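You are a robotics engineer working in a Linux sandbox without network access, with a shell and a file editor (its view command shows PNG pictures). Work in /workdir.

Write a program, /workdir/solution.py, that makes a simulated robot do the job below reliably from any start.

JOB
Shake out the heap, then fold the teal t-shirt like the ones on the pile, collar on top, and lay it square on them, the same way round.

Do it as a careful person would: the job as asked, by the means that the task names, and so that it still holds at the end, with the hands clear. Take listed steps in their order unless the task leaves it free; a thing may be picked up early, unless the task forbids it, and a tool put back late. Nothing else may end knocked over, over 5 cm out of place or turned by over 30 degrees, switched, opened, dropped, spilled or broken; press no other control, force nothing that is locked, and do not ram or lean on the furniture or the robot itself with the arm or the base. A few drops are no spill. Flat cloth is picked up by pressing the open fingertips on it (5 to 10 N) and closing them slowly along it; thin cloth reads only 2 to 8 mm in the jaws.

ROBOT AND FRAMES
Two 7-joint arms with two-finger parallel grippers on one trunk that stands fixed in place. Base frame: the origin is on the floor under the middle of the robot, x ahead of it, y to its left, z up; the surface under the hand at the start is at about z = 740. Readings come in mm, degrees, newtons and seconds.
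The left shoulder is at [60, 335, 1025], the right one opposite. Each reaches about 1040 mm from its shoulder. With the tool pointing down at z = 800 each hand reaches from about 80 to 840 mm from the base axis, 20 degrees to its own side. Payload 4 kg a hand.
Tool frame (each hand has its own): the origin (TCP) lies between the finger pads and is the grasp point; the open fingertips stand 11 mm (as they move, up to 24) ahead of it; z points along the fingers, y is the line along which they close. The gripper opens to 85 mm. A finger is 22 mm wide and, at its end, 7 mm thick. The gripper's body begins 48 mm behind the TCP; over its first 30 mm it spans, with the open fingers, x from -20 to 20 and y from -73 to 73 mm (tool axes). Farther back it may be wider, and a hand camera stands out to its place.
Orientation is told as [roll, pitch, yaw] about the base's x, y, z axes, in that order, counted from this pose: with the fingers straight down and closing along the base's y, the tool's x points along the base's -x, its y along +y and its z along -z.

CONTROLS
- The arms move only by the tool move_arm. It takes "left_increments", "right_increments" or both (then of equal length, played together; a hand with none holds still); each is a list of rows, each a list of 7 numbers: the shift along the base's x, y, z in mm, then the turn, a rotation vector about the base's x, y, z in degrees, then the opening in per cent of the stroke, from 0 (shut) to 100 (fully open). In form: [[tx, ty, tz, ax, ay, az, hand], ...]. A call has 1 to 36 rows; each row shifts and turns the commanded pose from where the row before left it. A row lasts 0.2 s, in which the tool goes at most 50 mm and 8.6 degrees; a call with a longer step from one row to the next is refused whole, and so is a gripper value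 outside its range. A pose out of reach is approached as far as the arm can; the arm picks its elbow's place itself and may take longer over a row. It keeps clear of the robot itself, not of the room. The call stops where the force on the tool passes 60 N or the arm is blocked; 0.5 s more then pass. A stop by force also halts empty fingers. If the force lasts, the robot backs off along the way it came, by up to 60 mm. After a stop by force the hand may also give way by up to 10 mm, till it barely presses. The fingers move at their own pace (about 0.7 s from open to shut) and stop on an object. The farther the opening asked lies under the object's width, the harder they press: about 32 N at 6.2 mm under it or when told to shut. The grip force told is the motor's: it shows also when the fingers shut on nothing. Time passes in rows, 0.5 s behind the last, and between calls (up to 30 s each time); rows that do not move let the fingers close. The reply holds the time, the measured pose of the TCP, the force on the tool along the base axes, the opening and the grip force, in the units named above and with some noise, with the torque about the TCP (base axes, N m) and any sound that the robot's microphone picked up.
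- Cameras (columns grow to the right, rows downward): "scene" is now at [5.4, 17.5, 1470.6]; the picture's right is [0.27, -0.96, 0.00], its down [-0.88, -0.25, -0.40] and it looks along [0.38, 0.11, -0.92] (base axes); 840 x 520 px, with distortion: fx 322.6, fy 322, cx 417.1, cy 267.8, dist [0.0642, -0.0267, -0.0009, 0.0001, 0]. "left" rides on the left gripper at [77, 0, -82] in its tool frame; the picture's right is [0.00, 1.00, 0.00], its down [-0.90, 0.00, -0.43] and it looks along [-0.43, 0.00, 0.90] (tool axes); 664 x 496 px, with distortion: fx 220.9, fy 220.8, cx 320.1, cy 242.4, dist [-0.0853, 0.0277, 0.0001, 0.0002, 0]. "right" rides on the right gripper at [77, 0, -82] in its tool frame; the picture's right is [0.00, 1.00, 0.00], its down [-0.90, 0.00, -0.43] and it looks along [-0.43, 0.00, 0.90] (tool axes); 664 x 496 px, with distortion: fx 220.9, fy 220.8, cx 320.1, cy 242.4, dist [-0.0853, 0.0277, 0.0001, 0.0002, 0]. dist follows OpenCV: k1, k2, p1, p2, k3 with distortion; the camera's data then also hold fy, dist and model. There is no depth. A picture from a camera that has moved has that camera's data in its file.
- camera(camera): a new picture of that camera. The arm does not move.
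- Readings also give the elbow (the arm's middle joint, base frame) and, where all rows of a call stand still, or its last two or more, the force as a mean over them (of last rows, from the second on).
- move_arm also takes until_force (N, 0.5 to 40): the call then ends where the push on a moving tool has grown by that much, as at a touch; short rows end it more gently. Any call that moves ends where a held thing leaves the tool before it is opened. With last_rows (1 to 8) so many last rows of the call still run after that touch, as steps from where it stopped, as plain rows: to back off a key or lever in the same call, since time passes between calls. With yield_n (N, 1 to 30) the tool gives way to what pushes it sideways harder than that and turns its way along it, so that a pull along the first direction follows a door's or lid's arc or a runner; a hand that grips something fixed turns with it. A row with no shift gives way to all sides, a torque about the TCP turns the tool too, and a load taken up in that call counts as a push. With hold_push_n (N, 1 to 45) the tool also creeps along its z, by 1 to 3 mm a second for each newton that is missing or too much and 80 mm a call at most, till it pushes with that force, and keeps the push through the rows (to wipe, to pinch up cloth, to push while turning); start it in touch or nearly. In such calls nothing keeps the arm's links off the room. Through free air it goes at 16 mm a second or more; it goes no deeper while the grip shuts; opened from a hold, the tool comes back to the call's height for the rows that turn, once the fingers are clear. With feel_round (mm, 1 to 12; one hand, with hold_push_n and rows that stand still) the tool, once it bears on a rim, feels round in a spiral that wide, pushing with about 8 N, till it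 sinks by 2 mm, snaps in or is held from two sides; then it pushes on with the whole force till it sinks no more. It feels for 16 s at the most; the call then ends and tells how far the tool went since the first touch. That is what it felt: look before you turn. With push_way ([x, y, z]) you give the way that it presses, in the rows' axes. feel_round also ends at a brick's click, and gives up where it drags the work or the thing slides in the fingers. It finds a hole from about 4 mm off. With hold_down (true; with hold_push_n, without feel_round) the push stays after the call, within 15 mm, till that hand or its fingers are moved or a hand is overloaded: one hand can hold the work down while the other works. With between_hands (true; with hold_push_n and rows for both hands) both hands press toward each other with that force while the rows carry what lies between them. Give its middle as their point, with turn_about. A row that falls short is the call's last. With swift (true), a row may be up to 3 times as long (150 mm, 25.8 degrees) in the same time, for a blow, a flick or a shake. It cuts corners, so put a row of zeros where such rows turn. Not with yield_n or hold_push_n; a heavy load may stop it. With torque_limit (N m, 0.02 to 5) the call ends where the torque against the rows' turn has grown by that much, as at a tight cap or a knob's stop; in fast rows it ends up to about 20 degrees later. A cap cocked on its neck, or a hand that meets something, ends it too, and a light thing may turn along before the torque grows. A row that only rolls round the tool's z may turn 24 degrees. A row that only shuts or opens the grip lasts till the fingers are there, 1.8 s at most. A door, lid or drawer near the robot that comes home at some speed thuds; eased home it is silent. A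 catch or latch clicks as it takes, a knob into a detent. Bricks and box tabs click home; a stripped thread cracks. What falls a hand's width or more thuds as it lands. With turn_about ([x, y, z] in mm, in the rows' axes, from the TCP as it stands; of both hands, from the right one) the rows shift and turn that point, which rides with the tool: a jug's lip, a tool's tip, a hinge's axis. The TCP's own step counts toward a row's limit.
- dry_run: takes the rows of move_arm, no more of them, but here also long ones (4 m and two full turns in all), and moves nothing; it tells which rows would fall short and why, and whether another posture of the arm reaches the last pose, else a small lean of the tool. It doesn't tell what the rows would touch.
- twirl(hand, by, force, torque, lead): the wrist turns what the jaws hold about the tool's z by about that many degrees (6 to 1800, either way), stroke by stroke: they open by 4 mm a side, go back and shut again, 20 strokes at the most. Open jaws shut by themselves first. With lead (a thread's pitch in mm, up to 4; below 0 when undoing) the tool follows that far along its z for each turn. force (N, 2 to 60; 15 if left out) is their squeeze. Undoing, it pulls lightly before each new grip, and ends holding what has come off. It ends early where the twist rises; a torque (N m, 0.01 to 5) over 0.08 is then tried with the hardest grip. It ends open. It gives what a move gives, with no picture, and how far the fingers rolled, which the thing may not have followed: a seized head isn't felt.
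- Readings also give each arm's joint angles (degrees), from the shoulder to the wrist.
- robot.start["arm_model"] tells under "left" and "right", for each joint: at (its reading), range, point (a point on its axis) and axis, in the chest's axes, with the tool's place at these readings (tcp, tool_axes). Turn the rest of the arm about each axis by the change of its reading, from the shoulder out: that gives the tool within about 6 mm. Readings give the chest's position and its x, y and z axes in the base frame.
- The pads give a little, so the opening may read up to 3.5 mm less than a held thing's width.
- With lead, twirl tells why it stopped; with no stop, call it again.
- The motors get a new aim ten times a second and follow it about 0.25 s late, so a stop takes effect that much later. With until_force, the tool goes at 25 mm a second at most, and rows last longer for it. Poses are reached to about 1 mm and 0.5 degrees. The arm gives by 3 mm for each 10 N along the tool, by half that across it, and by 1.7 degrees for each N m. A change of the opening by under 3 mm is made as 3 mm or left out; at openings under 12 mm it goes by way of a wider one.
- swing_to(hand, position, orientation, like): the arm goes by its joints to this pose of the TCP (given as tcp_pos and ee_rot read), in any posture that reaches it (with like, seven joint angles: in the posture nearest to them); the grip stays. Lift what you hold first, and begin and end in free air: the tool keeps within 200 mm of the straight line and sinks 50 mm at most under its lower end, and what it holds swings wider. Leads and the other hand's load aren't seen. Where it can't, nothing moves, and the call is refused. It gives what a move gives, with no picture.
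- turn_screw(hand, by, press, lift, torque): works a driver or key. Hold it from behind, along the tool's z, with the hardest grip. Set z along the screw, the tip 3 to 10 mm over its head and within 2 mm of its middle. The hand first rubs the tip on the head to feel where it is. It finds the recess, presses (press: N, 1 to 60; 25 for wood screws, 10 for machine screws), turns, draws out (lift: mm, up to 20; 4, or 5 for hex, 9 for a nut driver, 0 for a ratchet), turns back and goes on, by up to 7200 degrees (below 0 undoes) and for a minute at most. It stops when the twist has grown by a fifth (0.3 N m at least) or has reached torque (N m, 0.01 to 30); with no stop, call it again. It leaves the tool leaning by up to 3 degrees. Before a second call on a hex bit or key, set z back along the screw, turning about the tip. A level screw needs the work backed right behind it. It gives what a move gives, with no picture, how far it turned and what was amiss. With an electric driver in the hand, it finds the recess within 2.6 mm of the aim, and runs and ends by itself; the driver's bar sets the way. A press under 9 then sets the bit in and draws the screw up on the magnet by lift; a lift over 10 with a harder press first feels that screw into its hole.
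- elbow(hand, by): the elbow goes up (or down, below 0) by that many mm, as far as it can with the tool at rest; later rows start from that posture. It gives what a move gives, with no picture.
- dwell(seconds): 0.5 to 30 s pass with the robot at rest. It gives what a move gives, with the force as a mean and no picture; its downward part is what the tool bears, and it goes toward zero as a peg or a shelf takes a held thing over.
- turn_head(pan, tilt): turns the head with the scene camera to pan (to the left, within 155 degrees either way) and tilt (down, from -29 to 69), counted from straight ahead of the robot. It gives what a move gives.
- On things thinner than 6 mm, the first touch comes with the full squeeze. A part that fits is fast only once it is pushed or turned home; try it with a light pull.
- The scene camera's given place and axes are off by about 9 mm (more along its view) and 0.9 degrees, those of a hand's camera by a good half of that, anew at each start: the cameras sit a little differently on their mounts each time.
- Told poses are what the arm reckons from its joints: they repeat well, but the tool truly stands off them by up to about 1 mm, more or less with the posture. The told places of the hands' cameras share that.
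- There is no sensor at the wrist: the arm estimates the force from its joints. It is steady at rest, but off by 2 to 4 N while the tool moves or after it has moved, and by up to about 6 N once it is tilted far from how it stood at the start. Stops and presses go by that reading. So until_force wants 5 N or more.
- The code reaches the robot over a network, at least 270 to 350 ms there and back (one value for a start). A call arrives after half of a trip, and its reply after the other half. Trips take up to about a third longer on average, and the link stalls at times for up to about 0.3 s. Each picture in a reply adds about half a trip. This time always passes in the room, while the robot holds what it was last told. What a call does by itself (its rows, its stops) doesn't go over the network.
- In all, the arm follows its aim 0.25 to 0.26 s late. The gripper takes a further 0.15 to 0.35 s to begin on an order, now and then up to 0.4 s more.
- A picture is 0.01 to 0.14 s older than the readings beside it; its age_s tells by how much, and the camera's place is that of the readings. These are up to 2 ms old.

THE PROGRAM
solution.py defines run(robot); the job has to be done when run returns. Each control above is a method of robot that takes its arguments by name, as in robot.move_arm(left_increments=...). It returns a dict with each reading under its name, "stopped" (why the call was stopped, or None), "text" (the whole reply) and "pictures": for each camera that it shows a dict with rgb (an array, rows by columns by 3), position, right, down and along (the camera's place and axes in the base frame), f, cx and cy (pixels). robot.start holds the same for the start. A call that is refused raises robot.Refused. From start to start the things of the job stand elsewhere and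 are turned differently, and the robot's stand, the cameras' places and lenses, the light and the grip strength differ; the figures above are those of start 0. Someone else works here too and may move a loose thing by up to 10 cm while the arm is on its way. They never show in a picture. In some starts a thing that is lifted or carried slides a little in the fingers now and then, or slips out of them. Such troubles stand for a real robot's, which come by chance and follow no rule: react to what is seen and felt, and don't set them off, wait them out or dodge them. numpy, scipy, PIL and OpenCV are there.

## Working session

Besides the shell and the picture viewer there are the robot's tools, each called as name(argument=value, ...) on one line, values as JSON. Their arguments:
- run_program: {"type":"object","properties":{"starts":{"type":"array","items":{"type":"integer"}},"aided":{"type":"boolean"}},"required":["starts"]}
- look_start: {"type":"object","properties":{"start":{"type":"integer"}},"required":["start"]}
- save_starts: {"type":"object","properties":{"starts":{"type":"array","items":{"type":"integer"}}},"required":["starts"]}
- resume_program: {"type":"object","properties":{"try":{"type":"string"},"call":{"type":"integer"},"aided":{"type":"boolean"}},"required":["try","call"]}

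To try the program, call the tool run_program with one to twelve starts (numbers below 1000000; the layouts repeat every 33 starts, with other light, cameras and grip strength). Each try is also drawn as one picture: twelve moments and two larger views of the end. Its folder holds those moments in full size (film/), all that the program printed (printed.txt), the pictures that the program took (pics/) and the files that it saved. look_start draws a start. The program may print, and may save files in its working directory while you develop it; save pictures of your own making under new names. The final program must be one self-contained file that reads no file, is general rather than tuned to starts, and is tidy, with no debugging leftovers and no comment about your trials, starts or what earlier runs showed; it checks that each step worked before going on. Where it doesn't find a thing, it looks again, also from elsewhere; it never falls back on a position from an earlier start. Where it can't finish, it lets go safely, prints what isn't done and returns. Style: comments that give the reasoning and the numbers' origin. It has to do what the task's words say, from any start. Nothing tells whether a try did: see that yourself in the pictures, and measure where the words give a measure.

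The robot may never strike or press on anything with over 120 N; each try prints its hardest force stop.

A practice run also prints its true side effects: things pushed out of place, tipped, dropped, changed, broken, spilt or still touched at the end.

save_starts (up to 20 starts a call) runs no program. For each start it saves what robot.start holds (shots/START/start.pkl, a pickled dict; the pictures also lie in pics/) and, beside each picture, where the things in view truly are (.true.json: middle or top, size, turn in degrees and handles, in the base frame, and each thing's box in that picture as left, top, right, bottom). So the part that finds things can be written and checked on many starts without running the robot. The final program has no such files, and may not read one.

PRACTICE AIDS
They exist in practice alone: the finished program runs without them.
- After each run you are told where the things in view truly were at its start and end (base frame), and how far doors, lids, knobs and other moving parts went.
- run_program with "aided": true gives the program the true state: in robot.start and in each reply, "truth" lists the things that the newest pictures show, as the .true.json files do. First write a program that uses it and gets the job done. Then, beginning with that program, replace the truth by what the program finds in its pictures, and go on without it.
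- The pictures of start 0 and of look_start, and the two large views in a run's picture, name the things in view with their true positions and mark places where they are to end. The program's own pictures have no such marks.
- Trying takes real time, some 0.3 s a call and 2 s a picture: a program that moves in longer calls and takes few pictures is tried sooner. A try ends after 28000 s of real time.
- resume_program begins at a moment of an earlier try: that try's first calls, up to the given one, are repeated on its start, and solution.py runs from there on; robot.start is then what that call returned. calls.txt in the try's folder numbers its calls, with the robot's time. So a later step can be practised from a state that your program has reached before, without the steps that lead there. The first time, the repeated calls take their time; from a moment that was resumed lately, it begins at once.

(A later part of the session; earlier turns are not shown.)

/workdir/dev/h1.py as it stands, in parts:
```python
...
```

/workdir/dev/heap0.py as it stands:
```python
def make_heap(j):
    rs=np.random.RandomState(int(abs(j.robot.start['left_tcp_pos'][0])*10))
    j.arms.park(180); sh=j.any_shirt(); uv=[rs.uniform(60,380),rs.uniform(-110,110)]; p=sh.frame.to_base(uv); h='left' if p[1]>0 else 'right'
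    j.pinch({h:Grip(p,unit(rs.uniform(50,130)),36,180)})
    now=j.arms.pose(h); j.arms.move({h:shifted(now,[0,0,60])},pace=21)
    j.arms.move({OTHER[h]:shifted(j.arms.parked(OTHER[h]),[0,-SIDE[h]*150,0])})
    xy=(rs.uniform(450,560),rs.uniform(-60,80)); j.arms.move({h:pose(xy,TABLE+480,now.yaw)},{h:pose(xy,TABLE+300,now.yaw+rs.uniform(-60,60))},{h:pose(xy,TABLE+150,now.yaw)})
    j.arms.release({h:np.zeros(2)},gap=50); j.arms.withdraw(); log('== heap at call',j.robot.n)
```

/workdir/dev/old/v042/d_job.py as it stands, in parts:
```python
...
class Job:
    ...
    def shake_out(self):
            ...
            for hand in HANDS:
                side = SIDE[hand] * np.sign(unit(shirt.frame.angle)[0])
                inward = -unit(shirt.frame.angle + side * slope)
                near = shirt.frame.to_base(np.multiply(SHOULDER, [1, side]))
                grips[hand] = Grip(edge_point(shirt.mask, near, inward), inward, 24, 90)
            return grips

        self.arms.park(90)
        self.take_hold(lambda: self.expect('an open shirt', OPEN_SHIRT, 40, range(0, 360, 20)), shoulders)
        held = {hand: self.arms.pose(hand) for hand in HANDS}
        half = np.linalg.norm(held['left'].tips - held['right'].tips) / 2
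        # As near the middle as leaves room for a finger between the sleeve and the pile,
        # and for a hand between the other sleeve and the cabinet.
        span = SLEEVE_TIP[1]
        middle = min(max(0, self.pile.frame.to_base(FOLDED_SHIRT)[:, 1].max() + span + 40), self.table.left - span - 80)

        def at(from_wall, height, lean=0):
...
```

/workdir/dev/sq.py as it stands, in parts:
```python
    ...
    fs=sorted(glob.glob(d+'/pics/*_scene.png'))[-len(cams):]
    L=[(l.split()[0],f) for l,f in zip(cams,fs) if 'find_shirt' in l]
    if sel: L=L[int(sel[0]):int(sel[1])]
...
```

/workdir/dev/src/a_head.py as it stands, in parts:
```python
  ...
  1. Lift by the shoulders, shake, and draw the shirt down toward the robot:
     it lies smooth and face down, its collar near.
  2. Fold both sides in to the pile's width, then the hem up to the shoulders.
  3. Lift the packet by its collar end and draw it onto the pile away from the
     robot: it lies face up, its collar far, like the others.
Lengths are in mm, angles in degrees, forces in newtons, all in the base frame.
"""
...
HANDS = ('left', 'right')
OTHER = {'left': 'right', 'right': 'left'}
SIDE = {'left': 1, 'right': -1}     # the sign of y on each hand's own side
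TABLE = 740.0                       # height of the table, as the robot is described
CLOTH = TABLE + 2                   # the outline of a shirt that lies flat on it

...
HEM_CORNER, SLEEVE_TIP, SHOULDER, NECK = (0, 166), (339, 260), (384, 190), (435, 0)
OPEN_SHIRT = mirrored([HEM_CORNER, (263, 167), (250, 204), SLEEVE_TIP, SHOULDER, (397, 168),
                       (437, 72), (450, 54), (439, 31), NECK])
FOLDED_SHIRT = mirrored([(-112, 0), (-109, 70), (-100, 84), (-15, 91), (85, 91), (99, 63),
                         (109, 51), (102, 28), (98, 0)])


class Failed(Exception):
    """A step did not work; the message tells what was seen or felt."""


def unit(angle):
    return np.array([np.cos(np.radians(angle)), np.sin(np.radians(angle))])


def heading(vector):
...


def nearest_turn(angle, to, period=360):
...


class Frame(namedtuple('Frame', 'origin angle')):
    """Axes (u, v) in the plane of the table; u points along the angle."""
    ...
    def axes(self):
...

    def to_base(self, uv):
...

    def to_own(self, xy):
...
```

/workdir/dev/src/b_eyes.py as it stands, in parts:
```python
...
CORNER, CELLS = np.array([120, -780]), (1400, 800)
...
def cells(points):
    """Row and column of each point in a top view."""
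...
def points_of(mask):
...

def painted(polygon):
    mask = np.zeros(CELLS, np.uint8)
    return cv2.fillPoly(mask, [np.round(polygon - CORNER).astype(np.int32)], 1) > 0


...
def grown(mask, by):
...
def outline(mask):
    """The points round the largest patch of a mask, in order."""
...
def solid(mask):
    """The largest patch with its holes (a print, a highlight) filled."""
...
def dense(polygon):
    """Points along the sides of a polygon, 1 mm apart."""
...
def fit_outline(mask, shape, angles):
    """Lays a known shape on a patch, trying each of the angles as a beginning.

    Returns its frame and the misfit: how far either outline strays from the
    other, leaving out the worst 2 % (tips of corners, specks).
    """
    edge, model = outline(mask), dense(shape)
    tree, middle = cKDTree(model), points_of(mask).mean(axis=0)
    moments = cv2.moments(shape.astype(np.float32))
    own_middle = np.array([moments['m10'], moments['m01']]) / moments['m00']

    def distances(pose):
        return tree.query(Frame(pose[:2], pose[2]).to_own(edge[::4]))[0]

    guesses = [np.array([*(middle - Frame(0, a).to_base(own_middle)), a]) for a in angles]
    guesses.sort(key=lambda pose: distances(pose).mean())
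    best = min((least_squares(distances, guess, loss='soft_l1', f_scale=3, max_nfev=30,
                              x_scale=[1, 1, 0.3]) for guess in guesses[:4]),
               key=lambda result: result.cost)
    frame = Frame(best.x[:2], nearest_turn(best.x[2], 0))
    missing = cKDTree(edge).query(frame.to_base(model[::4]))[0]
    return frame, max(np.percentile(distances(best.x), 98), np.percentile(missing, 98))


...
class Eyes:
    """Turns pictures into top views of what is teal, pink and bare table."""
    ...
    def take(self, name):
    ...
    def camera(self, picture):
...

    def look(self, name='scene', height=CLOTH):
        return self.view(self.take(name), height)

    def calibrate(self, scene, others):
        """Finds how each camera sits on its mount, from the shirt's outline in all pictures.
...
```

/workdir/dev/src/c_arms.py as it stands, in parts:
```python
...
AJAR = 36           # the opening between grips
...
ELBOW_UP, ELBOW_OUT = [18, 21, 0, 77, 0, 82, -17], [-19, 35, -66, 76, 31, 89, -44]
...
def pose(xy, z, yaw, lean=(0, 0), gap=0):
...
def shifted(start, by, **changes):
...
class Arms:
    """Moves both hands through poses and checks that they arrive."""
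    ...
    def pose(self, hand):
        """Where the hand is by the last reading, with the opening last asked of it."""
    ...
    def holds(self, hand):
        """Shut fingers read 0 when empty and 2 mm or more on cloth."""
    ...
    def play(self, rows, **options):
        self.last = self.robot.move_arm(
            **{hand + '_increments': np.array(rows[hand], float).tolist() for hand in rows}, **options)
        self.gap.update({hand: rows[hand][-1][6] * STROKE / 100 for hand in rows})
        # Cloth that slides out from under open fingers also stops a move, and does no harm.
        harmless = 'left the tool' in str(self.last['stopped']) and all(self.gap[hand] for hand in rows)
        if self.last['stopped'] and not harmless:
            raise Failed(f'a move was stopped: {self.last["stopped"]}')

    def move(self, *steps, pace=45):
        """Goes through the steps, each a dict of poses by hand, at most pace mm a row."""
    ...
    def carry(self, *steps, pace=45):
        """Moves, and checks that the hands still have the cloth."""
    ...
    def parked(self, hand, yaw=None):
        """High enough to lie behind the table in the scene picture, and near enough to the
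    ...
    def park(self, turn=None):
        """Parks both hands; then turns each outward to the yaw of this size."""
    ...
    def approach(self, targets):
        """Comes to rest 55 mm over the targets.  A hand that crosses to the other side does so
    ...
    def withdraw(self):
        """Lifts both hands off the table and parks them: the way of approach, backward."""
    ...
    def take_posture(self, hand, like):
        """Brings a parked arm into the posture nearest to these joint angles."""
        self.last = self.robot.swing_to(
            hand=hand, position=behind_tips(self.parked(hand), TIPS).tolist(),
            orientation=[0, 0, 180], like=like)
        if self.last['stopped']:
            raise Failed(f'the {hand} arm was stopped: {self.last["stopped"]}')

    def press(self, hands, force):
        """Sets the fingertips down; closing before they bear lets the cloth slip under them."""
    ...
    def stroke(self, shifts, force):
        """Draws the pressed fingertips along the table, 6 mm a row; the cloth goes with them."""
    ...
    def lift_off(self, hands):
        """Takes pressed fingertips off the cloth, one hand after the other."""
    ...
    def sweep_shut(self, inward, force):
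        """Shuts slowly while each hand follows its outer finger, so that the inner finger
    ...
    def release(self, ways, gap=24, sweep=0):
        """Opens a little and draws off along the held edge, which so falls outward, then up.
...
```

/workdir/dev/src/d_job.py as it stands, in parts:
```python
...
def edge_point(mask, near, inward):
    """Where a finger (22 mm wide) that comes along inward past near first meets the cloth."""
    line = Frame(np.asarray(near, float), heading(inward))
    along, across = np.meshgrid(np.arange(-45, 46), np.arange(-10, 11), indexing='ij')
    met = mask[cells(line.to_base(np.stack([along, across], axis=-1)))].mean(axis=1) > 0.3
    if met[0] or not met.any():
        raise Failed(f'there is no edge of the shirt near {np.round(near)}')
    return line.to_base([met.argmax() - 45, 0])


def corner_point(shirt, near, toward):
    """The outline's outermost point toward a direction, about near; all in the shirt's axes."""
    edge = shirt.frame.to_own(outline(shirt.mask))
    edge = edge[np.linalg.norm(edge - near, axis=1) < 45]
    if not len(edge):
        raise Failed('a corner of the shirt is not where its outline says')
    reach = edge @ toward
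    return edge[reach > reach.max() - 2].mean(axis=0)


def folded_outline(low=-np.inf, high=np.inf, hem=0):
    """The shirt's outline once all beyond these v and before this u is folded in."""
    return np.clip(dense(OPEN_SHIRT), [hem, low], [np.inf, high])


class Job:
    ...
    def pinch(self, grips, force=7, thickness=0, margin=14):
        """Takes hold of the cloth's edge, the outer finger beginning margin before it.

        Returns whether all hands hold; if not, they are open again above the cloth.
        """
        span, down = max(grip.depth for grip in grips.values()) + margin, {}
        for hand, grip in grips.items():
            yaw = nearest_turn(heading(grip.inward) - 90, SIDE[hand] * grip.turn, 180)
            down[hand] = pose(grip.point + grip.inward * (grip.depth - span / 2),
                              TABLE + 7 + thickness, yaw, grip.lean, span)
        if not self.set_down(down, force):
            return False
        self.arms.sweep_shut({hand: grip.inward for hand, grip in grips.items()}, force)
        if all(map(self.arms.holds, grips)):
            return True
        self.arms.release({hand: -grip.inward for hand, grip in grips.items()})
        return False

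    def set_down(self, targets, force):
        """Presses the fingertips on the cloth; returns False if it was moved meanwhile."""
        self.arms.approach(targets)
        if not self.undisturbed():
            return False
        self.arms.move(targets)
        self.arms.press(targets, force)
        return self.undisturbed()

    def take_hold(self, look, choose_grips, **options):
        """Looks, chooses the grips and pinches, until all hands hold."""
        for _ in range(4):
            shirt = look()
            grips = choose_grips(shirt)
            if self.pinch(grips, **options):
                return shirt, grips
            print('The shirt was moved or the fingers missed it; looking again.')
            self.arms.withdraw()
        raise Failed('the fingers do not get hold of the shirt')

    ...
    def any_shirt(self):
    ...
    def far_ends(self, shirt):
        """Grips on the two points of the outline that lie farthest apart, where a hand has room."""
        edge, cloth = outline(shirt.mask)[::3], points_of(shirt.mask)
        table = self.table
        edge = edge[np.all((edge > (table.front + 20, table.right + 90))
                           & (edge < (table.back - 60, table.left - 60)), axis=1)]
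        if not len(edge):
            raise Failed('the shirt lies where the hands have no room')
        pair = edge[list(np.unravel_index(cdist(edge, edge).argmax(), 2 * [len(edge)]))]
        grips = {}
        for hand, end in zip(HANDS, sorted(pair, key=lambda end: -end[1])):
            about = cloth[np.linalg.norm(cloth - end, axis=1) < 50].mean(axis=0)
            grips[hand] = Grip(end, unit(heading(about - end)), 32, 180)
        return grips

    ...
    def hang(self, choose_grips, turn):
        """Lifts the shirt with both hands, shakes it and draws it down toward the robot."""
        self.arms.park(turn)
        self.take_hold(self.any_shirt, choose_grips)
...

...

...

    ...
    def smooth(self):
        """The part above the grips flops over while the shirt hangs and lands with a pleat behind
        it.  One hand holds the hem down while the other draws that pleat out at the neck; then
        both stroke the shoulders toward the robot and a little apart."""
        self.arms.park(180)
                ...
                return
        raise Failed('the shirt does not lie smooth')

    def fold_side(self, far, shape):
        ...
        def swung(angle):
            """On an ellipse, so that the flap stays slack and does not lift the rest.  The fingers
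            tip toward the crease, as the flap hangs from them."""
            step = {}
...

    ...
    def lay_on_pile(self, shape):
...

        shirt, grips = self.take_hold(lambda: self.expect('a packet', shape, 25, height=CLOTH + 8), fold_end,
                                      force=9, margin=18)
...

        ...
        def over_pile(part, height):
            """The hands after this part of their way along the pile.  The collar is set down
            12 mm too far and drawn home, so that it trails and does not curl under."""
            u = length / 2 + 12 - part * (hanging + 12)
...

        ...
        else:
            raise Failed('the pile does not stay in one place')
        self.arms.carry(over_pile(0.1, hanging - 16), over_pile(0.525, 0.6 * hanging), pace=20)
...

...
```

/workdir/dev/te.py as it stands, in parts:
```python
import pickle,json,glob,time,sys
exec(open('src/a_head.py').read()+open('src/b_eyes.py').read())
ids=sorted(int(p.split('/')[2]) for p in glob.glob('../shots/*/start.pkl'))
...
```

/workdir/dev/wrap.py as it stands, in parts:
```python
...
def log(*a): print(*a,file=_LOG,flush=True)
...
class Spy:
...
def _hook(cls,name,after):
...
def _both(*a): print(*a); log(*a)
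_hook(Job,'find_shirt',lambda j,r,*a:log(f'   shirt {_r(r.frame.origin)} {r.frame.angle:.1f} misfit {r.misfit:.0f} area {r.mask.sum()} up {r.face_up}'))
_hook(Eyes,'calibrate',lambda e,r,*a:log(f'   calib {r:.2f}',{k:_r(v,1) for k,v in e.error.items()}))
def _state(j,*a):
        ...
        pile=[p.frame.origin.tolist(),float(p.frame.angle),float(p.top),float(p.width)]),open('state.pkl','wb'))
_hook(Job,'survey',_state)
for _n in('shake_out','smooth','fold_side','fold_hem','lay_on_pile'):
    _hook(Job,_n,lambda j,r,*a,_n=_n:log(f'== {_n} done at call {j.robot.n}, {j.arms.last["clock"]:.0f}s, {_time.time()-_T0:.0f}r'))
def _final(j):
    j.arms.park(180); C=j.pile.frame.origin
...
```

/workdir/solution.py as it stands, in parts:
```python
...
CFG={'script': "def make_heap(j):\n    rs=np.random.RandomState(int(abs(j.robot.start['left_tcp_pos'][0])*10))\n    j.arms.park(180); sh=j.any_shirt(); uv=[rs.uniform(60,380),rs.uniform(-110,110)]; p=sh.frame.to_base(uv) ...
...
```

View /workdir/dev/s.jpg

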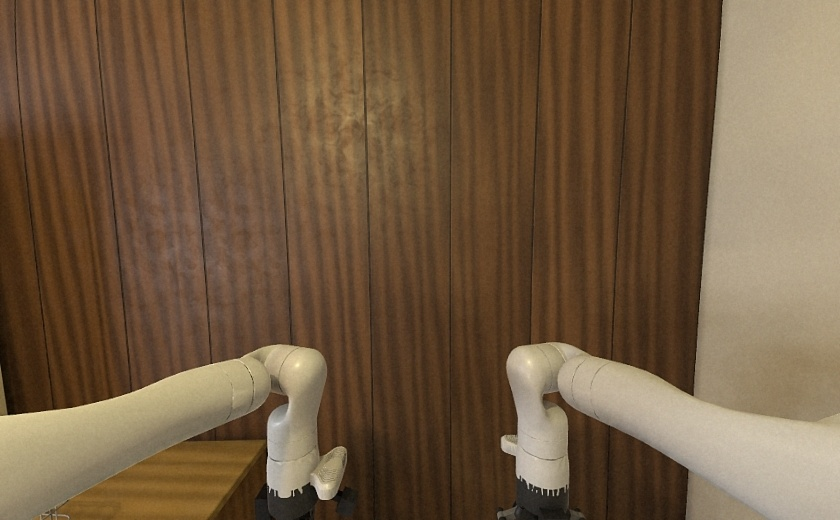

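```bash
cd /workdir/dev; git -C . status >/dev/null 2>&1; rm src/d_job.py; cat > src/d_scene.py <<'E'

# ------------------------------------------------------------------ finding things

Table = namedtuple('Table', 'front back left right')
Pile = namedtuple('Pile', 'frame top width')
Shirt = namedtuple('Shirt', 'frame misfit mask face_up')

TILT = 52           # of the head: the whole table is then in the scene picture
ROUNDING = 8        # a pile shirt's outline is that of its rounded sides, this far under its top


class Scene:
    """Finds the table, the pile and the shirt, and notices when one of them is moved."""

    def __init__(self, robot, arms):
        self.robot, self.arms, self.eyes = robot, arms, Eyes(robot)
        self.table = self.pile = self.last_seen = None

    def survey(self):
        """Calibrates the cameras and finds the table and the pile."""
        self.robot.turn_head(pan=0, tilt=TILT)
        self.arms.park()
        for hand in HANDS:
            self.arms.take_posture(hand, ELBOW_UP)
        for _ in range(3):
            pictures = []
            for turn in (180, 270, 90):
                self.arms.park(turn)
                pictures += [self.eyes.take(hand) for hand in HANDS]
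            picture, _ = self.sight('teal', CLOTH)
            # The outlines agree within a millimetre unless the shirt was moved in between.
            if self.eyes.calibrate(picture, pictures) < 2.5:
                break
        self.find_pile()
        self.find_table(picture)

    def sight(self, colour, height):
        """A scene picture that shows a shirt of this colour, and the colour's mask.  If the
        first picture shows none, the head looks from either side."""
        for pan in (None, -25, 25, 0):
            if pan is not None:
                self.robot.turn_head(pan=pan, tilt=TILT)
            picture = self.eyes.take('scene')
            mask = getattr(self.eyes.view(picture, height), colour)
            if solid(mask).sum() > 10000:       # a quarter of a folded shirt
                return picture, mask
        raise Failed(f'no {colour} t-shirt is in sight')

    def over(self, point):
        """A picture from the right hand, its camera nearly over the point, its fingers aside."""
        self.arms.move({'right': pose(point + [-30, 30], TABLE + 260, -180, gap=AJAR)})
        picture = self.eyes.take('right')
        self.arms.park()
        return picture

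    def find_pile(self):
        """Finds the top shirt from afar, then from above; the two lines of sight give its height."""
        for _ in range(3):
            height = TABLE + 35
            afar, pink = self.sight('pink', height)
            above = self.over(middle_of(solid(pink)))
            pictures, middles, slopes = (afar, above), [], []
            for picture in pictures:
                middles.append(middle_of(solid(self.eyes.view(picture, height).pink)))
                sight = np.array([*middles[-1], height]) - self.eyes.camera(picture).position
                slopes.append(sight[:2] / sight[2])
            apart, spread = middles[0] - middles[1], slopes[0] - slopes[1]
            rise = -(apart @ spread) / (spread @ spread)
            height += rise
            mask = solid(self.eyes.view(above, height).pink)
            frame, misfit = fit_outline(mask, FOLDED_SHIRT, range(0, 360, 30))
            self.pile = Pile(frame, height + ROUNDING, breadth(frame.to_own(points_of(mask))[:, 1]))
            # Had the pile been moved between the two pictures, the first would show it elsewhere.
            if misfit < 25 and abs(rise) < 25 and self.pile_stands(afar):
                return
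        raise Failed('what is pink on the table does not look like a folded shirt')

    def find_table(self, picture):
        view = self.eyes.view(picture, TABLE)
        top = view.bare | solid(view.teal)
        middle = self.pile.frame.origin[1]
        xs, ys = np.arange(CELLS[1]) + CORNER[0], np.arange(CELLS[0]) + CORNER[1]
        # Dark wood stands behind the table and left of it.
        back = xs[np.flatnonzero(top[np.abs(ys) < 300].mean(axis=0) > 0.6)[-1]]
        deep = (xs > back - 500) & (xs < back - 50)
        left = ys[np.flatnonzero((top[:, deep].mean(axis=1) < 0.4) & (ys > 0))[0]]
        # The front is the last step up in brightness, coming from the robot.
        rise = ndimage.gaussian_filter1d(
            np.median(view.light[(ys > middle) & (ys < left)], axis=0), 3, order=1)[xs < back - 550]
        front = xs[np.flatnonzero(rise > min(0.025, 0.5 * rise.max()))[-1]] - 4
        # The wall on the right has the table's colour, but a dark seam lies between them.
        light = np.median(view.light[:, (xs > front) & (xs < back)], axis=1)
        seam = ndimage.gaussian_filter1d(light, 12) - ndimage.gaussian_filter1d(light, 2)
        beside = (ys < middle - 125) & (ys > middle - 300) & (ys > CORNER[1] + 30)
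        self.table = Table(front, back, left, ys[beside][seam[beside].argmax()])

    def pile_outline(self):
        return self.pile.frame.to_base(FOLDED_SHIRT)

    def pile_stands(self, picture):
        """Whether the pile is where it was; if not, its new place is noted.  Arms may hide a part
        of it, but once moved it shows beyond the 14 mm that its sides add to its outline."""
        pink = solid(self.eyes.view(picture, self.pile.top - ROUNDING).pink)
        if (pink & ~grown(painted(self.pile_outline()), 14)).sum() < 300:
            return True
        frame, misfit = fit_outline(pink, FOLDED_SHIRT, self.pile.frame.angle + np.arange(-60, 61, 20))
        if misfit < 25:
            print('The pile was moved.')
            self.pile = self.pile._replace(frame=frame)
        return False

    def find_shirt(self, shape=OPEN_SHIRT, angles=range(0, 360, 20), height=CLOTH):
        """The shirt as it lies now, with the shape fitted to its outline at this height."""
        picture, teal = self.sight('teal', height)
        self.pile_stands(picture)
        self.last_seen, mask = (teal, height), solid(teal)
        # Only the front has a print, a hole of 32 square cm in the teal.
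        return Shirt(*fit_outline(mask, shape, angles), mask, (mask & ~teal).sum() > 1000)

    def expect(self, what, shape, tolerance, height=CLOTH):
        """The shirt, which has to lie face down with its collar near and have this shape."""
        shirt = self.find_shirt(shape, (170, 180, 190), height)
        if shirt.misfit > tolerance:
            raise Failed(f'the shirt strays {shirt.misfit:.0f} mm from the outline of {what}')
        return shirt

    def undisturbed(self):
        """Whether shirt and pile, as far as the arms leave them in view, lie as last seen."""
        picture, (before, height) = self.eyes.take('scene'), self.last_seen
        strayed = self.eyes.view(picture, height).teal & ~grown(before, 7)
        return strayed.sum() < 150 and self.pile_stands(picture)

    def check_on_pile(self):
        """Measures the laid shirt against the pile by the 25 mm that a neat fold may be off."""
        picture = self.over(self.pile.frame.origin)
        teal = self.eyes.view(picture, self.pile.top + 20).teal     # the packet's sides, half way up
        mask = solid(teal)
        if (mask & ~teal).sum() < 1000:
            raise Failed('the shirt does not lie face up on the pile')
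        edge = self.pile.frame.to_own(outline(mask))
        beyond = np.array([edge.max(axis=0) - FOLDED_SHIRT.max(axis=0),
                           FOLDED_SHIRT.min(axis=0) - edge.min(axis=0)])
        off = max(np.abs(beyond).max(), np.abs(beyond.sum(axis=0)).max())
        if off > 25:
            raise Failed(f'the shirt is {off:.0f} mm off the edges or the size of the pile')
        return off

E
cat > src/e_job.py <<'E'

# ------------------------------------------------------------------ choosing grips

# point: on the cloth's edge.  inward: the way onto the cloth.  depth: how far on it the inner
# finger stands.  turn: about the size of the hand's yaw.  level: what the fingers come down to.
Grip = namedtuple('Grip', 'point inward depth turn lean level', defaults=[(0, 0), TABLE])


def edge_point(mask, near, inward):
    """Where a finger (22 mm wide) that comes along inward past near first meets the cloth."""
    line = Frame(np.asarray(near, float), heading(inward))
    along, across = np.meshgrid(np.arange(-45, 46), np.arange(-10, 11), indexing='ij')
    met = mask[cells(line.to_base(np.stack([along, across], axis=-1)))].mean(axis=1) > 0.3
    if met[0] or not met.any():
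        raise Failed(f'there is no edge of the shirt near {np.round(near)}')
    return line.to_base([met.argmax() - 45, 0])


def corner_point(shirt, near, toward):
    """The outline's outermost point toward a direction, about near; all in the shirt's axes."""
    edge = shirt.frame.to_own(outline(shirt.mask))
    edge = edge[np.linalg.norm(edge - near, axis=1) < 45]
    if not len(edge):
        raise Failed('a corner of the shirt is not where its outline says')
    reach = edge @ toward
    return edge[reach > reach.max() - 2].mean(axis=0)


def farthest_apart(points):
    """The two of the points that lie farthest apart, the left one first."""
    pair = points[list(np.unravel_index(cdist(points, points).argmax(), 2 * [len(points)]))]
    return pair[np.argsort(-pair[:, 1])]


def extent(shirt):
    return np.linalg.norm(np.subtract(*farthest_apart(outline(shirt.mask)[::3])))


def shoulder_frame(mask):
    """The frame of a shirt that lies folded along the line from a hem corner to the opposite
    sleeve.  The other sleeve is its third corner, 520 mm from the one and 350 from the hem."""
    edge = outline(mask)[::3]
    ends = farthest_apart(edge)
    third = edge[cdist(edge, ends).sum(axis=1).argmax()]
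    hem, sleeve = sorted(ends, key=lambda end: np.linalg.norm(end - third))
    angle = heading(third - sleeve) + 90
    angle += 180 * (unit(angle) @ (third - hem) < 0)
    return Frame((third + sleeve) / 2 - SLEEVE_TIP[0] * unit(angle), angle)


def shoulder_grips(shirt):
    frame = shirt.frame if shirt.misfit < OPEN else shoulder_frame(shirt.mask)
    grips = {}
    for hand in HANDS:
        side = SIDE[hand] * np.sign(unit(frame.angle)[0])
        inward = -unit(frame.angle + side * 28)     # the slope of the shoulders in the outline
        near = frame.to_base(np.multiply(SHOULDER, [1, side]))
        grips[hand] = Grip(edge_point(shirt.mask, near, inward), inward, 24, 90)
    return grips


def folded_outline(low=-np.inf, high=np.inf, hem=0):
    """The shirt's outline once all beyond these v and before this u is folded in."""
    return np.clip(dense(OPEN_SHIRT), [hem, low], [np.inf, high])


# ------------------------------------------------------------------ the job

class Job:
    def __init__(self, robot):
        self.arms = Arms(robot)
        self.scene = Scene(robot, self.arms)
        self.left_to_do = ['shaking out', 'folding', 'laying on the pile']

    def work(self):
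        """Whatever goes amiss, the shirt is let go and shaken out afresh."""
        self.scene.survey()
        stages = list(zip(self.left_to_do, (self.shake_out, self.fold, self.lay_on_pile)))
        for rounds_left in reversed(range(8)):
            try:
                for done, (_, stage) in enumerate(stages):
                    self.left_to_do = [name for name, _ in stages[done:]]
                    stage()
                off = self.scene.check_on_pile()
                print(f'The shirt lies folded on the pile, within {off:.0f} mm of its edges and size.')
                return
            except Failed as why:
                if not rounds_left:
                    raise
                print(f'Beginning again, as {why}.')
                self.let_go()

    def let_go(self):
        """Lowers what the hands hold onto free table, opens them and parks them."""
        now = {hand: self.arms.pose(hand) for hand in HANDS}
        holding = [now[hand].tips for hand in HANDS if self.arms.holds(hand)]
        if holding:
            x, y, z = np.mean(holding, axis=0)
            ways = [(0, 0, TABLE + 25 - z)]
            if z > TABLE + 200 or y < self.scene.pile_outline()[:, 1].max():
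                # Clear of the pile, then down along a slope, so that the cloth lies drawn out.
                high, aside = max(0, TABLE + 290 - z), -np.mean([p.tips[1] for p in now.values()])
                ways = [(0, 0, high), (600 - x, aside, high), (400 - x, aside, TABLE + 25 - z)]
            self.arms.move(*[{hand: shifted(now[hand], way) for hand in HANDS} for way in ways], pace=30)
        self.arms.release({hand: np.zeros(2) for hand in HANDS}, gap=AJAR)
        self.arms.withdraw()

    # -------------------------------------------------------------- gripping

    def set_down(self, targets, force):
        """Presses the fingertips on the cloth; returns False if it was moved meanwhile."""
        self.arms.approach(targets)
        if not self.scene.undisturbed():
            return False
        self.arms.move(targets)
        self.arms.press(targets, force)
        return self.scene.undisturbed()

    def pinch(self, grips, force=7, margin=14):
        """Takes hold of the cloth's edge, the outer finger beginning margin before it.

        Returns whether all hands hold; if not, they are open again.
        """
        span, down = max(grip.depth for grip in grips.values()) + margin, {}
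        for hand, grip in grips.items():
            yaw = nearest_turn(heading(grip.inward) - 90, SIDE[hand] * grip.turn, 180)
            down[hand] = pose(grip.point + grip.inward * (grip.depth - span / 2),
                              grip.level + 7, yaw, grip.lean, span)
        if not self.set_down(down, force):
            return False
        self.arms.sweep_shut({hand: grip.inward for hand, grip in grips.items()}, force)
        if all(map(self.arms.holds, grips)):
            return True
        self.arms.release({hand: -grip.inward for hand, grip in grips.items()})
        return False

    def take_hold(self, look, choose_grips, **options):
        """Looks, chooses the grips and pinches, until all hands hold."""
        for _ in range(4):
            shirt = look()
            grips = choose_grips(shirt)
            if self.pinch(grips, **options):
                return shirt, grips
            print('The shirt was moved or the fingers missed it; looking again.')
            self.arms.withdraw()
        raise Failed('the fingers do not get hold of the shirt')

    def level(self, point):
        """The height of what lies under the shirt, for fingers that open 45 mm about the point."""
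        on_pile = grown(painted(self.scene.pile_outline()), 45)[cells(point)]
        return self.scene.pile.top if on_pile else TABLE

    def end_grips(self, shirt):
        """On the two ends of a drawn-out shirt, as far as a hand has room there."""
        edge, cloth, table = outline(shirt.mask)[::3], points_of(shirt.mask), self.scene.table
        edge = edge[np.all((edge > (table.front + 20, table.right + 90))
                           & (edge < (table.back - 60, table.left - 60)), axis=1)]
        if not len(edge):
            raise Failed('the shirt lies where the hands have no room')
        grips = {}
        for hand, end in zip(HANDS, farthest_apart(edge)):
            nearby = cloth[np.linalg.norm(cloth - end, axis=1) < 50].mean(axis=0)
            grips[hand] = Grip(end, unit(heading(nearby - end)), 32, 180, level=self.level(end))
        return grips

    def single_grip(self, shirt):
        """On the shirt's left end.  A compact heap is so tall that its outline misleads; it is
        taken in the middle, with the fingers wide open."""
        grip = self.end_grips(shirt)['left']
        if extent(shirt) < 330:
            middle = middle_of(shirt.mask) * 0.96       # it is seen 30 mm up, from 730 mm above
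            grip = Grip(middle - (0, 30), unit(90), 66, 180, level=self.level(middle))
        return {'left' if grip.point[1] > -100 else 'right': grip}

    # -------------------------------------------------------------- shaking out

    def shake_out(self):
        """Leaves the shirt smooth and face down, its collar near."""
        self.arms.park(90)
        shirt = self.scene.find_shirt()
        # Hung by the shoulders as they lie, it lands face down only if it is face up with the
        # collar far or face down with the collar near.  Untangling swaps its left and right.
        if shirt.misfit > OPEN or shirt.face_up != (abs(shirt.frame.angle) < 90):
            self.untangle()
        self.hang(shoulder_grips, 90)
        self.smooth()

    def untangle(self):
        """Hung from any point, a shirt's lowest point is a hem corner or a sleeve's tip; hung from
        that, it is the opposite one.  Hung from both, it lands with its shoulders showing."""
        for _ in range(4):
            self.draw_out()
            # Hem corner and sleeve lie 545 mm apart, less what curls at either end.
            if extent(self.scene.find_shirt()) > 450:
                break
        self.hang(self.end_grips, 180)

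    def draw_out(self):
        """Shakes the shirt in one hand and lays it slantwise, its lowest point far on the left."""
        def look():
            self.arms.park(180)
            return self.scene.find_shirt()

        (hand,) = self.take_hold(look, self.single_grip)[1]
        table, other = self.scene.table, OTHER[hand]
        begin = np.array([table.back - 70, table.left - 100 if hand == 'left' else 40])
        end = np.array([table.front + 140, -140])

        def at(part, height):
            return {hand: pose(begin + part * (end - begin), TABLE + height, SIDE[hand] * 135)}

        # The left hand has less room to step aside, for the cabinet.
        self.arms.move({other: shifted(self.arms.parked(other), [0, 60 if other == 'left' else -200, 0])})
        self.arms.carry({hand: shifted(self.arms.pose(hand), [0, 0, 200 * (hand == 'right') + 60])}, pace=30)
        self.arms.carry(at(0.25, 570), at(0.2, 540), at(0.25, 570), at(0, 560))
        self.arms.carry(at(0, 520), at(0.32, 410), at(0.6, 280), at(0.8, 150), at(0.95, 50), at(1, 15), pace=35)
        self.arms.release({hand: unit(heading(end - begin))})
        self.arms.withdraw()

    def hang(self, choose_grips, turn):
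        """Lifts the shirt with both hands, shakes it and draws it down toward the robot."""
        self.arms.park(turn)
        self.take_hold(self.scene.find_shirt, choose_grips)
        held, table = {hand: self.arms.pose(hand) for hand in HANDS}, self.scene.table
        across = held['left'].tips - held['right'].tips
        # 4 mm more on each side takes the sag out of the cloth between the hands.
        half, swing = np.linalg.norm(across) / 2 + 4, 90 - heading(across)
        # As near the middle as leaves room for a finger between the sleeve and the pile,
        # and for a hand between the other sleeve and the cabinet.
        middle = min(max(0, self.scene.pile_outline()[:, 1].max() + SLEEVE_TIP[1] + 40),
                     table.left - SLEEVE_TIP[1] - 80)

        def at(from_wall, height, lean=0):
            return {hand: pose((table.back - from_wall, middle + SIDE[hand] * half), TABLE + height,
                               held[hand].yaw + swing, (lean, 0)) for hand in HANDS}

        self.arms.carry({hand: shifted(now, [0, 0, 40]) for hand, now in held.items()}, pace=21)
        # It hangs 365 mm below the fingers.  They point ahead, or the wrists would be out of reach.
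        self.arms.carry(at(255, 440, 30), *[at(225, 410, 30), at(255, 440, 30)] * 2)
        # The hem touches down before the wall.  From there the hands stay so far from it that
        # the cloth is just taut and draws the hem along by some 6 cm, which smooths it.
        self.arms.carry(at(62, 395, 42), at(62, 372, 42), at(112, 340, 36), at(175, 300, 28),
                        at(274, 240, 15), pace=30)
        self.arms.carry(at(337, 180, 8), at(402, 110), at(450, 40), at(470, 10), pace=28)
        self.arms.release({hand: np.array([-0.3, 0]) for hand in HANDS})
        self.arms.withdraw()

    def smooth(self):
        """The part above the grips flops over while the shirt hangs and lands with a pleat behind
        it.  One hand holds the hem down while the other draws that pleat out at the neck; then
        both stroke the shoulders toward the robot and a little apart."""
        self.arms.park(180)
        for _ in range(6):
            shirt = self.scene.expect('an open shirt', OPEN_SHIRT, OPEN)
            if shirt.face_up:
                raise Failed('the shirt has landed face up')
            way = unit(shirt.frame.angle)
            hem = edge_point(shirt.mask, shirt.frame.origin, way)
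            neck = edge_point(shirt.mask, shirt.frame.to_base(NECK) - 10 * way, -way)
            slack = NECK[0] - (neck - hem) @ way
            if slack > 7:
                targets = {'left': pose(hem + 70 * way, TABLE + 6, 180, (12, 0), 66),
                           'right': pose(neck - 30 * way, TABLE + 6, -180, gap=66)}
                # The knit gives a little; stretched much further it rises in wrinkles lengthwise.
                shifts = {'left': 0 * way, 'right': (slack + 6) * way}
            else:
                shoulders = {hand: shirt.frame.to_base([420, -SIDE[hand] * 115]) for hand in HANDS}
                targets = {hand: pose(edge_point(shirt.mask, near, -way) - 34 * way,
                                      TABLE + 8, SIDE[hand] * 180, gap=50)
                           for hand, near in shoulders.items()}
                # This also brings the hem to where both hands reach it with upright fingers.
                travel = max(15, hem[0] - (self.scene.table.back - 142))
                shifts = {hand: travel * way + (0, SIDE[hand] * 5) for hand in HANDS}
            stroked = self.set_down(targets, 6)
            if stroked:
                self.arms.stroke(shifts, 6)
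                self.arms.lift_off(HANDS)
            self.arms.withdraw()
            if stroked and slack <= 7:
                return
        raise Failed('the shirt does not lie smooth')

    # -------------------------------------------------------------- folding

    def fold(self):
        # The side folds open by a few millimetres when the packet is lifted.
        half = self.scene.pile.width / 2 - 4
        # The sleeve's seam makes a wide bend that takes up more cloth; the second one, lying
        # over the first, opens more.
        self.fold_side('left', OPEN_SHIRT, half + 1, half + 14)
        self.fold_side('right', folded_outline(low=-half), half + 1, half + 7)
        self.fold_hem(folded_outline(-half, half))

    def fold_side(self, far, shape, hem_crease, sleeve_crease):
        """Folds one side in, about a line this far from the middle at the hem and at the sleeve.
        The hand of that side takes the hem's corner, the other the sleeve."""
        near = OTHER[far]
        side = -SIDE[far]       # with the collar near, v runs to the robot's right

        def look():
            # The near arm crosses under the far one, whose elbow makes room for it.
            self.arms.park(180)
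            self.arms.take_posture(far, ELBOW_OUT)
            return self.scene.expect('a shirt that lies flat', shape, 30)

        def ends(shirt):
            inward = unit(shirt.frame.angle - side * 90)
            hem = corner_point(shirt, np.multiply(HEM_CORNER, [1, side]), [-1, side])
            tip = corner_point(shirt, np.multiply(SLEEVE_TIP, [1, side]), [0, side])
            # The whole width of the finger is to be on the cloth; the sleeve's tip is pointed.
            return {far: Grip(edge_point(shirt.mask, shirt.frame.to_base(hem + [18, 0]), inward),
                              inward, 22, 180, (15, 0)),
                    near: Grip(shirt.frame.to_base(tip), inward, 30, 180)}

        shirt, grips = self.take_hold(look, ends)
        crease = {far: hem_crease, near: sleeve_crease}
        held = {hand: self.arms.pose(hand) for hand in grips}

        def swung(angle):
            """On an ellipse, so that the flap stays slack and does not lift the rest.  The fingers
            tip toward the crease, as the flap hangs from them."""
            step = {}
            for hand, now in held.items():
                radius = side * shirt.frame.to_own(now.tips[:2])[1] - crease[hand]
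                (cosine, sine), inward = unit(angle), grips[hand].inward
                step[hand] = pose(now.tips[:2] + inward * radius * (1 - cosine),
                                  TABLE + 7 + 11 * angle / 180 + 0.75 * radius * sine, now.yaw,
                                  grips[hand].lean - inward * min(angle / 3, 25 if hand == near else 15))
            return step

        self.arms.carry(*map(swung, range(15, 91, 15)))
        self.arms.carry(*map(swung, range(105, 181, 15)))
        self.arms.release({hand: grip.inward for hand, grip in grips.items()})
        self.arms.withdraw()

    def fold_hem(self, shape):
        """Folds the hem up to just short of the neck, where it stays hidden."""
        depth = 38      # the hem's four layers need a deep grip

        def hem(shirt):
            inward, across = shirt.frame.axes
            # The hands stand as near each other as their bodies allow, leaning apart.  Leaning
            # ahead keeps the outer finger on the table while the inner one is on the cloth.
            return {hand: Grip(edge_point(shirt.mask, shirt.frame.to_base([0, -SIDE[hand] * 56]), inward),
                               inward, depth, 270, 6 * SIDE[hand] * across + 8 * inward, TABLE + 3)
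                    for hand in HANDS}

        self.arms.park(270)
        shirt, grips = self.take_hold(lambda: self.scene.expect('a strip', shape, 25, CLOTH + 4), hem,
                                      force=9, margin=16)
        way = unit(shirt.frame.angle)
        neck = edge_point(shirt.mask, shirt.frame.to_base(NECK), -way)
        held = {hand: self.arms.pose(hand) for hand in HANDS}
        # The hem lands past the fingers by the grip's depth; 11 mm short of the neck, it makes
        # the packet as long as those on the pile.
        length = (neck - (held['left'].tips + held['right'].tips)[:2] / 2) @ way - depth - 11

        def swung(part):
            """Low enough for the strip to stay slack; it ends above the folded sleeves."""
            gone = part * length
            height = 7 + 21 * part + min(1.2 * gone, 0.34 * length, length - gone)
            return {hand: pose(now.tips[:2] + way * gone, TABLE + height, now.yaw, grips[hand].lean)
                    for hand, now in held.items()}

        self.arms.carry(*map(swung, (0.05, 0.285, 0.5)), pace=30)
        self.arms.carry(*map(swung, (0.66, 1)), pace=30)
        self.arms.release({hand: way for hand in HANDS}, sweep=45)
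        self.arms.withdraw()

    # -------------------------------------------------------------- laying on the pile

    def lay_on_pile(self):
        """Lifts the packet by its fold, which holds all its layers, and draws it onto the pile."""
        scene, fold = self.scene, NECK[0] / 2
        shape = folded_outline(-scene.pile.width / 2, scene.pile.width / 2, fold)

        def fold_grips(shirt):
            inward = unit(shirt.frame.angle)
            edges = {hand: edge_point(shirt.mask, shirt.frame.to_base([fold, -SIDE[hand] * 62]), inward)
                     for hand in HANDS}
            # Grips on a line square to the packet let it hang straight.
            middle = (edges['left'] + edges['right']) / 2
            return {hand: Grip(edge + inward * ((middle - edge) @ inward), inward, 34, 270, 5 * inward)
                    for hand, edge in edges.items()}

        shirt, _ = self.take_hold(lambda: scene.expect('a packet', shape, 25, CLOTH + 8), fold_grips,
                                  force=9, margin=18)
        left, right = [self.arms.pose(hand).tips[:2] for hand in HANDS]
        start = Frame((left + right) / 2, nearest_turn(shirt.frame.angle + 180, 0))
        half = np.linalg.norm(left - right) / 2
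        along = start.to_own(points_of(shirt.mask))[:, 0]
        hanging, length = -along.min(), np.ptp(along)

        def at(frame, u, z, lean=(0, 0)):
            return {hand: pose(frame.to_base([u, SIDE[hand] * half]), z, frame.angle + SIDE[hand] * 270, lean)
                    for hand in HANDS}

        def over_pile(part, height):
            """The hands after this part of their way along the pile.  The collar is set down
            12 mm too far and drawn home, so that it trails and does not curl under."""
            frame = scene.pile.frame
            # The right hand's camera stands out by 92 mm, 90 mm up: it leans away from the wall.
            room = frame.to_base([[130, -half], [-140, -half]])[:, 1].min() - scene.table.right - 15
            aside = next((angle for angle in range(40) if unit(angle) @ [92, -90] <= room), 40)
            return at(frame, length / 2 + 12 - part * (hanging + 12), scene.pile.top + height, (0, -aside))

        self.arms.carry(at(start, -5, TABLE + 40), at(start, -25, TABLE + 100), pace=30)
        self.arms.carry(at(start, -70, TABLE + 190), pace=30)
        for _ in range(4):
            # Once with the whole pile in view, and again at the last moment.
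            self.arms.carry(at(start, -70, TABLE + 290), pace=30)
            scene.pile_stands(scene.eyes.take('scene'))
            self.arms.carry(over_pile(-0.05, hanging + 50), over_pile(-0.05, hanging + 20), pace=35)
            if scene.pile_stands(scene.eyes.take('scene')):
                break
        else:
            raise Failed('the pile does not stay in one place')
        # On an arc that keeps the packet just taut; it is 20 mm thick at the fold.
        self.arms.carry(over_pile(0.1, hanging - 16), over_pile(0.525, 0.6 * hanging), pace=20)
        self.arms.carry(over_pile(0.875, 48), over_pile(1, 20), pace=20)
        self.arms.release({hand: -unit(scene.pile.frame.angle) for hand in HANDS}, gap=AJAR, sweep=30)
        self.arms.withdraw()


def run(robot):
    job = Job(robot)
    try:
        job.work()
    except (Failed, Blocked, robot.Refused) as why:
        print(f'Not done: {", ".join(job.left_to_do)}; {why}.')
        try:
            job.let_go()
        except (Failed, Blocked, robot.Refused):
            job.arms.open_in_place()
E
python3 - <<'E'
def edit(p,*pairs):
    s=open(p).read()
    for a,b in pairs:
        assert s.count(a)==1,(a,s.count(a)); s=s.replace(a,b)
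    open(p,'w').write(s)
edit('src/a_head.py',
('''  3. Lift the packet by its collar end and draw it onto the pile away from the
     robot: it lies face up, its collar far, like the others.
''','''  3. Lift the packet by its fold and draw it onto the pile, toward the robot
     again: it lies face up, its collar far, like the others.
'''),
('''     it lies smooth and face down, its collar near.
''','''     it lies smooth and face down, its collar near.  A heap that hides the
     shoulders is first hung from its ends until they show.
'''),
('''(109, 51), (102, 28), (98, 0)])
''','''(109, 51), (102, 28), (98, 0)])
OPEN = 45       # a shirt whose outline strays less than this has pleats, but no part tucked away
'''),
('''    """A step did not work; the message tells what was seen or felt."""
''','''    """A step did not work; the message tells what was seen or felt."""


class Blocked(Exception):
    """An arm met something.  Trying again could only push against it once more."""
'''))
edit('src/b_eyes.py',
('''def painted(polygon):''','''def middle_of(mask):
    if not mask.any():
        raise Failed('what was looked for is not in the picture')
    return points_of(mask).mean(axis=0)


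def breadth(values):
    """The range of evenly spread values, unmoved by a few strays."""
    return np.ptp(np.percentile(values, [2, 98])) / 0.96


def painted(polygon):'''),
("cKDTree(model), points_of(mask).mean(axis=0)","cKDTree(model), middle_of(mask)"),
('''    def look(self, name='scene', height=CLOTH):
        return self.view(self.take(name), height)

''',''))
edit('src/c_arms.py',
("raise Failed(f'a move was stopped","raise Blocked(f'a move was stopped"),
("raise Failed(f'the {hand} arm was stopped","raise Blocked(f'the {hand} arm was stopped"),
('''        # Cloth that slides out from under open fingers also stops a move, and does no harm.
        harmless = 'left the tool' in str(self.last['stopped']) and all(self.gap[hand] for hand in rows)
        if self.last['stopped'] and not harmless:
''','''        if 'left the tool' in str(self.last['stopped']):
            # Cloth that slides out from under open fingers also stops a move, and does no harm.
            if not all(self.gap[hand] for hand in rows):
                raise Failed('the cloth has slipped out of the fingers')
        elif self.last['stopped']:
'''))
open('src/c_arms.py','a').write('''
    def open_in_place(self):
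        self.robot.move_arm(**{hand + '_increments': [[0] * 6 + [50]] for hand in HANDS})

''')
edit('wrap.py',
("_hook(Job,'find_shirt'","_hook(Scene,'find_shirt'"),("_hook(Job,'survey'","_hook(Scene,'survey'"),
("for _n in('shake_out','smooth','fold_side','fold_hem','lay_on_pile'):","for _n in('untangle','draw_out','hang','smooth','fold_side','fold_hem','lay_on_pile','let_go'):"),
("{j.robot.n}","{j.arms.robot.n}"))
s=open('wrap.py').read(); s=s[:s.index('def _final')]+'''_print=print
def print(*a,**k):
    _print(*a,**k)
    if not k: _print('!!',*a,file=_LOG,flush=True)
def _both(*a): print(*a)
_run=run
def run(robot):
    spy=Spy(robot)
    if 'state' in CFG:
        def survey(c):
            S=CFG['state']; c.eyes.error={k:np.array(v) for k,v in S['error'].items()}; c.eyes.tint=S['tint']; c.table=Table(*S['table'])
            c.pile=Pile(Frame(np.array(S['pile'][0]),S['pile'][1]),*S['pile'][2:]); _state(c)
        Scene.survey=survey
    if 'script' in CFG:
        j=Job(spy); j.scene.survey(); j.scene.survey=lambda:0; G=globals(); G.update(j=j,spy=spy)
        try: exec(CFG['script'],G)
        except (Failed,Blocked,robot.Refused) as why: print('Not done:',why); log(_tb.format_exc())
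    else: _run(spy)
    spy.camera(camera='scene'); log('right elbow min y',spy.minel)
'''
open('wrap.py','w').write(s)
edit('heap0.py',("j.robot.start","spy.start"),("j.any_shirt()","j.scene.find_shirt()"),("j.robot.n","spy.n"))
E
sed -i "s/'find_shirt' in l/('find_shirt' in l or 'take<sight<find_s' in l)/" sq.py; cat heap0.py > h1.py; cat >> h1.py <<'E'
make_heap(j)
for k in range(3):
    try:
        j.shake_out(); j.scene.find_shirt(); print('open after round',k,spy.n); break
    except Failed as why:
        print('round',k,why,spy.n); j.let_go()
E
python3 build.py script=h1.py; python3 -m pyflakes ../solution.py 2>&1 | head
```

```text
python3.13: No module named pyflakes
```

run_program(starts=[2,6,13,25], aided=true)

```text
start 2: the program ran to its end; ended at 642 s after 322 calls; force stops 0; side effects: kid tee is still touched; picture: runs/044_start2/film.png
truly, at the start (base frame, mm): teal t-shirt middle [461.0, 45.0, 742.0], its own corners (two of the hem, then the upper outer ends) [[220.0, 198.0, 742.0], [240.0, -135.0, 742.0], [591.0, -200.0, 743.0], [560.0, 304.0, 743.0]], the middle of its top edge [664.0, 57.0, 742.0], 100% lying open; folded pink t-shirt middle [535.0, -407.0, 771.0], turned -103.0 degrees; folded yellow t-shirt middle [531.0, -417.0, 750.0], turned -105.0 degrees
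truly, at the end (base frame, mm): teal t-shirt middle [487.0, -39.0, 765.0], its own corners (two of the hem, then the upper outer ends) [[452.0, -231.0, 905.0], [534.0, -43.0, 757.0], [446.0, 175.0, 747.0], [581.0, -102.0, 741.0]], the middle of its top edge [490.0, 112.0, 741.0], 35% lying open; folded pink t-shirt middle [535.0, -407.0, 771.0], turned -103.0 degrees; folded yellow t-shirt middle [531.0, -417.0, 750.0], turned -105.0 degrees
The shirt was moved or the fingers missed it; looking again.
round 0 there is no edge of the shirt near [318. 167.] 196
round 1 the left hand has lost the cloth 270
round 2 the left hand has lost the cloth 320
Not done: the cloth has slipped out of the fingers

start 6: the program ran to its end; ended at 757 s after 431 calls; force stops 0; side effects: none; picture: runs/044_start6/film.png
truly, at the start (base frame, mm): teal t-shirt middle [498.0, -27.0, 742.0], its own corners (two of the hem, then the upper outer ends) [[271.0, 145.0, 742.0], [262.0, -187.0, 742.0], [606.0, -282.0, 743.0], [619.0, 222.0, 743.0]], the middle of its top edge [701.0, -32.0, 742.0], 100% lying open; folded pink t-shirt middle [410.0, -454.0, 771.0], turned -100.0 degrees; folded yellow t-shirt middle [407.0, -467.0, 750.0], turned -102.0 degrees
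truly, at the end (base frame, mm): teal t-shirt middle [464.0, 0.0, 746.0], its own corners (two of the hem, then the upper outer ends) [[667.0, 161.0, 753.0], [670.0, -142.0, 743.0], [351.0, -224.0, 765.0], [350.0, 216.0, 748.0]], the middle of its top edge [452.0, -4.0, 750.0], 72% lying open; folded pink t-shirt middle [410.0, -454.0, 771.0], turned -100.0 degrees; folded yellow t-shirt middle [407.0, -467.0, 750.0], turned -102.0 degrees
The shirt was moved or the fingers missed it; looking again.
round 0 the right hand fell short of [ 238. -194.  747.] 179
The shirt was moved or the fingers missed it; looking again.
The shirt was moved or the fingers missed it; looking again.
The shirt was moved or the fingers missed it; looking again.
round 1 there is no edge of the shirt near [685. 182.] 361
round 2 there is no edge of the shirt near [302. 184.] 424

start 13: the program ran to its end; ended at 813 s after 438 calls; force stops 0; side effects: none; picture: runs/044_start13/film.png
truly, at the start (base frame, mm): teal t-shirt middle [485.0, 73.0, 742.0], its own corners (two of the hem, then the upper outer ends) [[249.0, 232.0, 742.0], [259.0, -100.0, 742.0], [608.0, -176.0, 743.0], [592.0, 329.0, 743.0]], the middle of its top edge [688.0, 79.0, 742.0], 100% lying open; folded pink t-shirt middle [451.0, -366.0, 771.0], turned -87.0 degrees; folded yellow t-shirt middle [451.0, -373.0, 750.0], turned -90.0 degrees
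truly, at the end (base frame, mm): teal t-shirt middle [433.0, 33.0, 747.0], its own corners (two of the hem, then the upper outer ends) [[338.0, -214.0, 763.0], [562.0, -54.0, 750.0], [427.0, 254.0, 741.0], [585.0, -29.0, 751.0]], the middle of its top edge [466.0, 191.0, 742.0], 56% lying open; folded pink t-shirt middle [455.0, -380.0, 771.0], turned -87.0 degrees; folded yellow t-shirt middle [452.0, -374.0, 750.0], turned -89.0 degrees
The shirt was moved or the fingers missed it; looking again.
round 0 there is no edge of the shirt near [645.  -6.] 197
The pile was moved.
The shirt was moved or the fingers missed it; looking again.
round 1 there is no edge of the shirt near [331. 213.] 345
round 2 there is no edge of the shirt near [463. 301.] 431

start 25: the program ran to its end; ended at 413 s after 280 calls; force stops 0; side effects: none; picture: runs/044_start25/film.png
truly, at the start (base frame, mm): teal t-shirt middle [527.0, -58.0, 742.0], its own corners (two of the hem, then the upper outer ends) [[360.0, 173.0, 742.0], [255.0, -143.0, 742.0], [555.0, -333.0, 742.0], [715.0, 145.0, 743.0]], the middle of its top edge [719.0, -122.0, 742.0], 100% lying open; folded pink t-shirt middle [504.0, -513.0, 771.0], turned -80.0 degrees; folded yellow t-shirt middle [507.0, -515.0, 750.0], turned -82.0 degrees
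truly, at the end (base frame, mm): teal t-shirt middle [496.0, 20.0, 760.0], its own corners (two of the hem, then the upper outer ends) [[427.0, 40.0, 745.0], [404.0, 14.0, 742.0], [440.0, -13.0, 741.0], [521.0, 101.0, 741.0]], the middle of its top edge [584.0, -27.0, 742.0], 22% lying open; folded pink t-shirt middle [504.0, -513.0, 771.0], turned -80.0 degrees; potato middle [400.0, 620.0, 1076.0], turned 8.0 degrees
The shirt was moved or the fingers missed it; looking again.
The shirt was moved or the fingers missed it; looking again.
The shirt was moved or the fingers missed it; looking again.
The shirt was moved or the fingers missed it; looking again.
round 0 the fingers do not get hold of the shirt 123
The shirt was moved or the fingers missed it; looking again.
The shirt was moved or the fingers missed it; looking again.
The shirt was moved or the fingers missed it; looking again.
The shirt was moved or the fingers missed it; looking again.
round 1 the fingers do not get hold of the shirt 198
The shirt was moved or the fingers missed it; looking again.
The shirt was moved or the fingers missed it; looking again.
The shirt was moved or the fingers missed it; looking again.
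The shirt was moved or the fingers missed it; looking again.
round 2 the fingers do not get hold of the shirt 273
```

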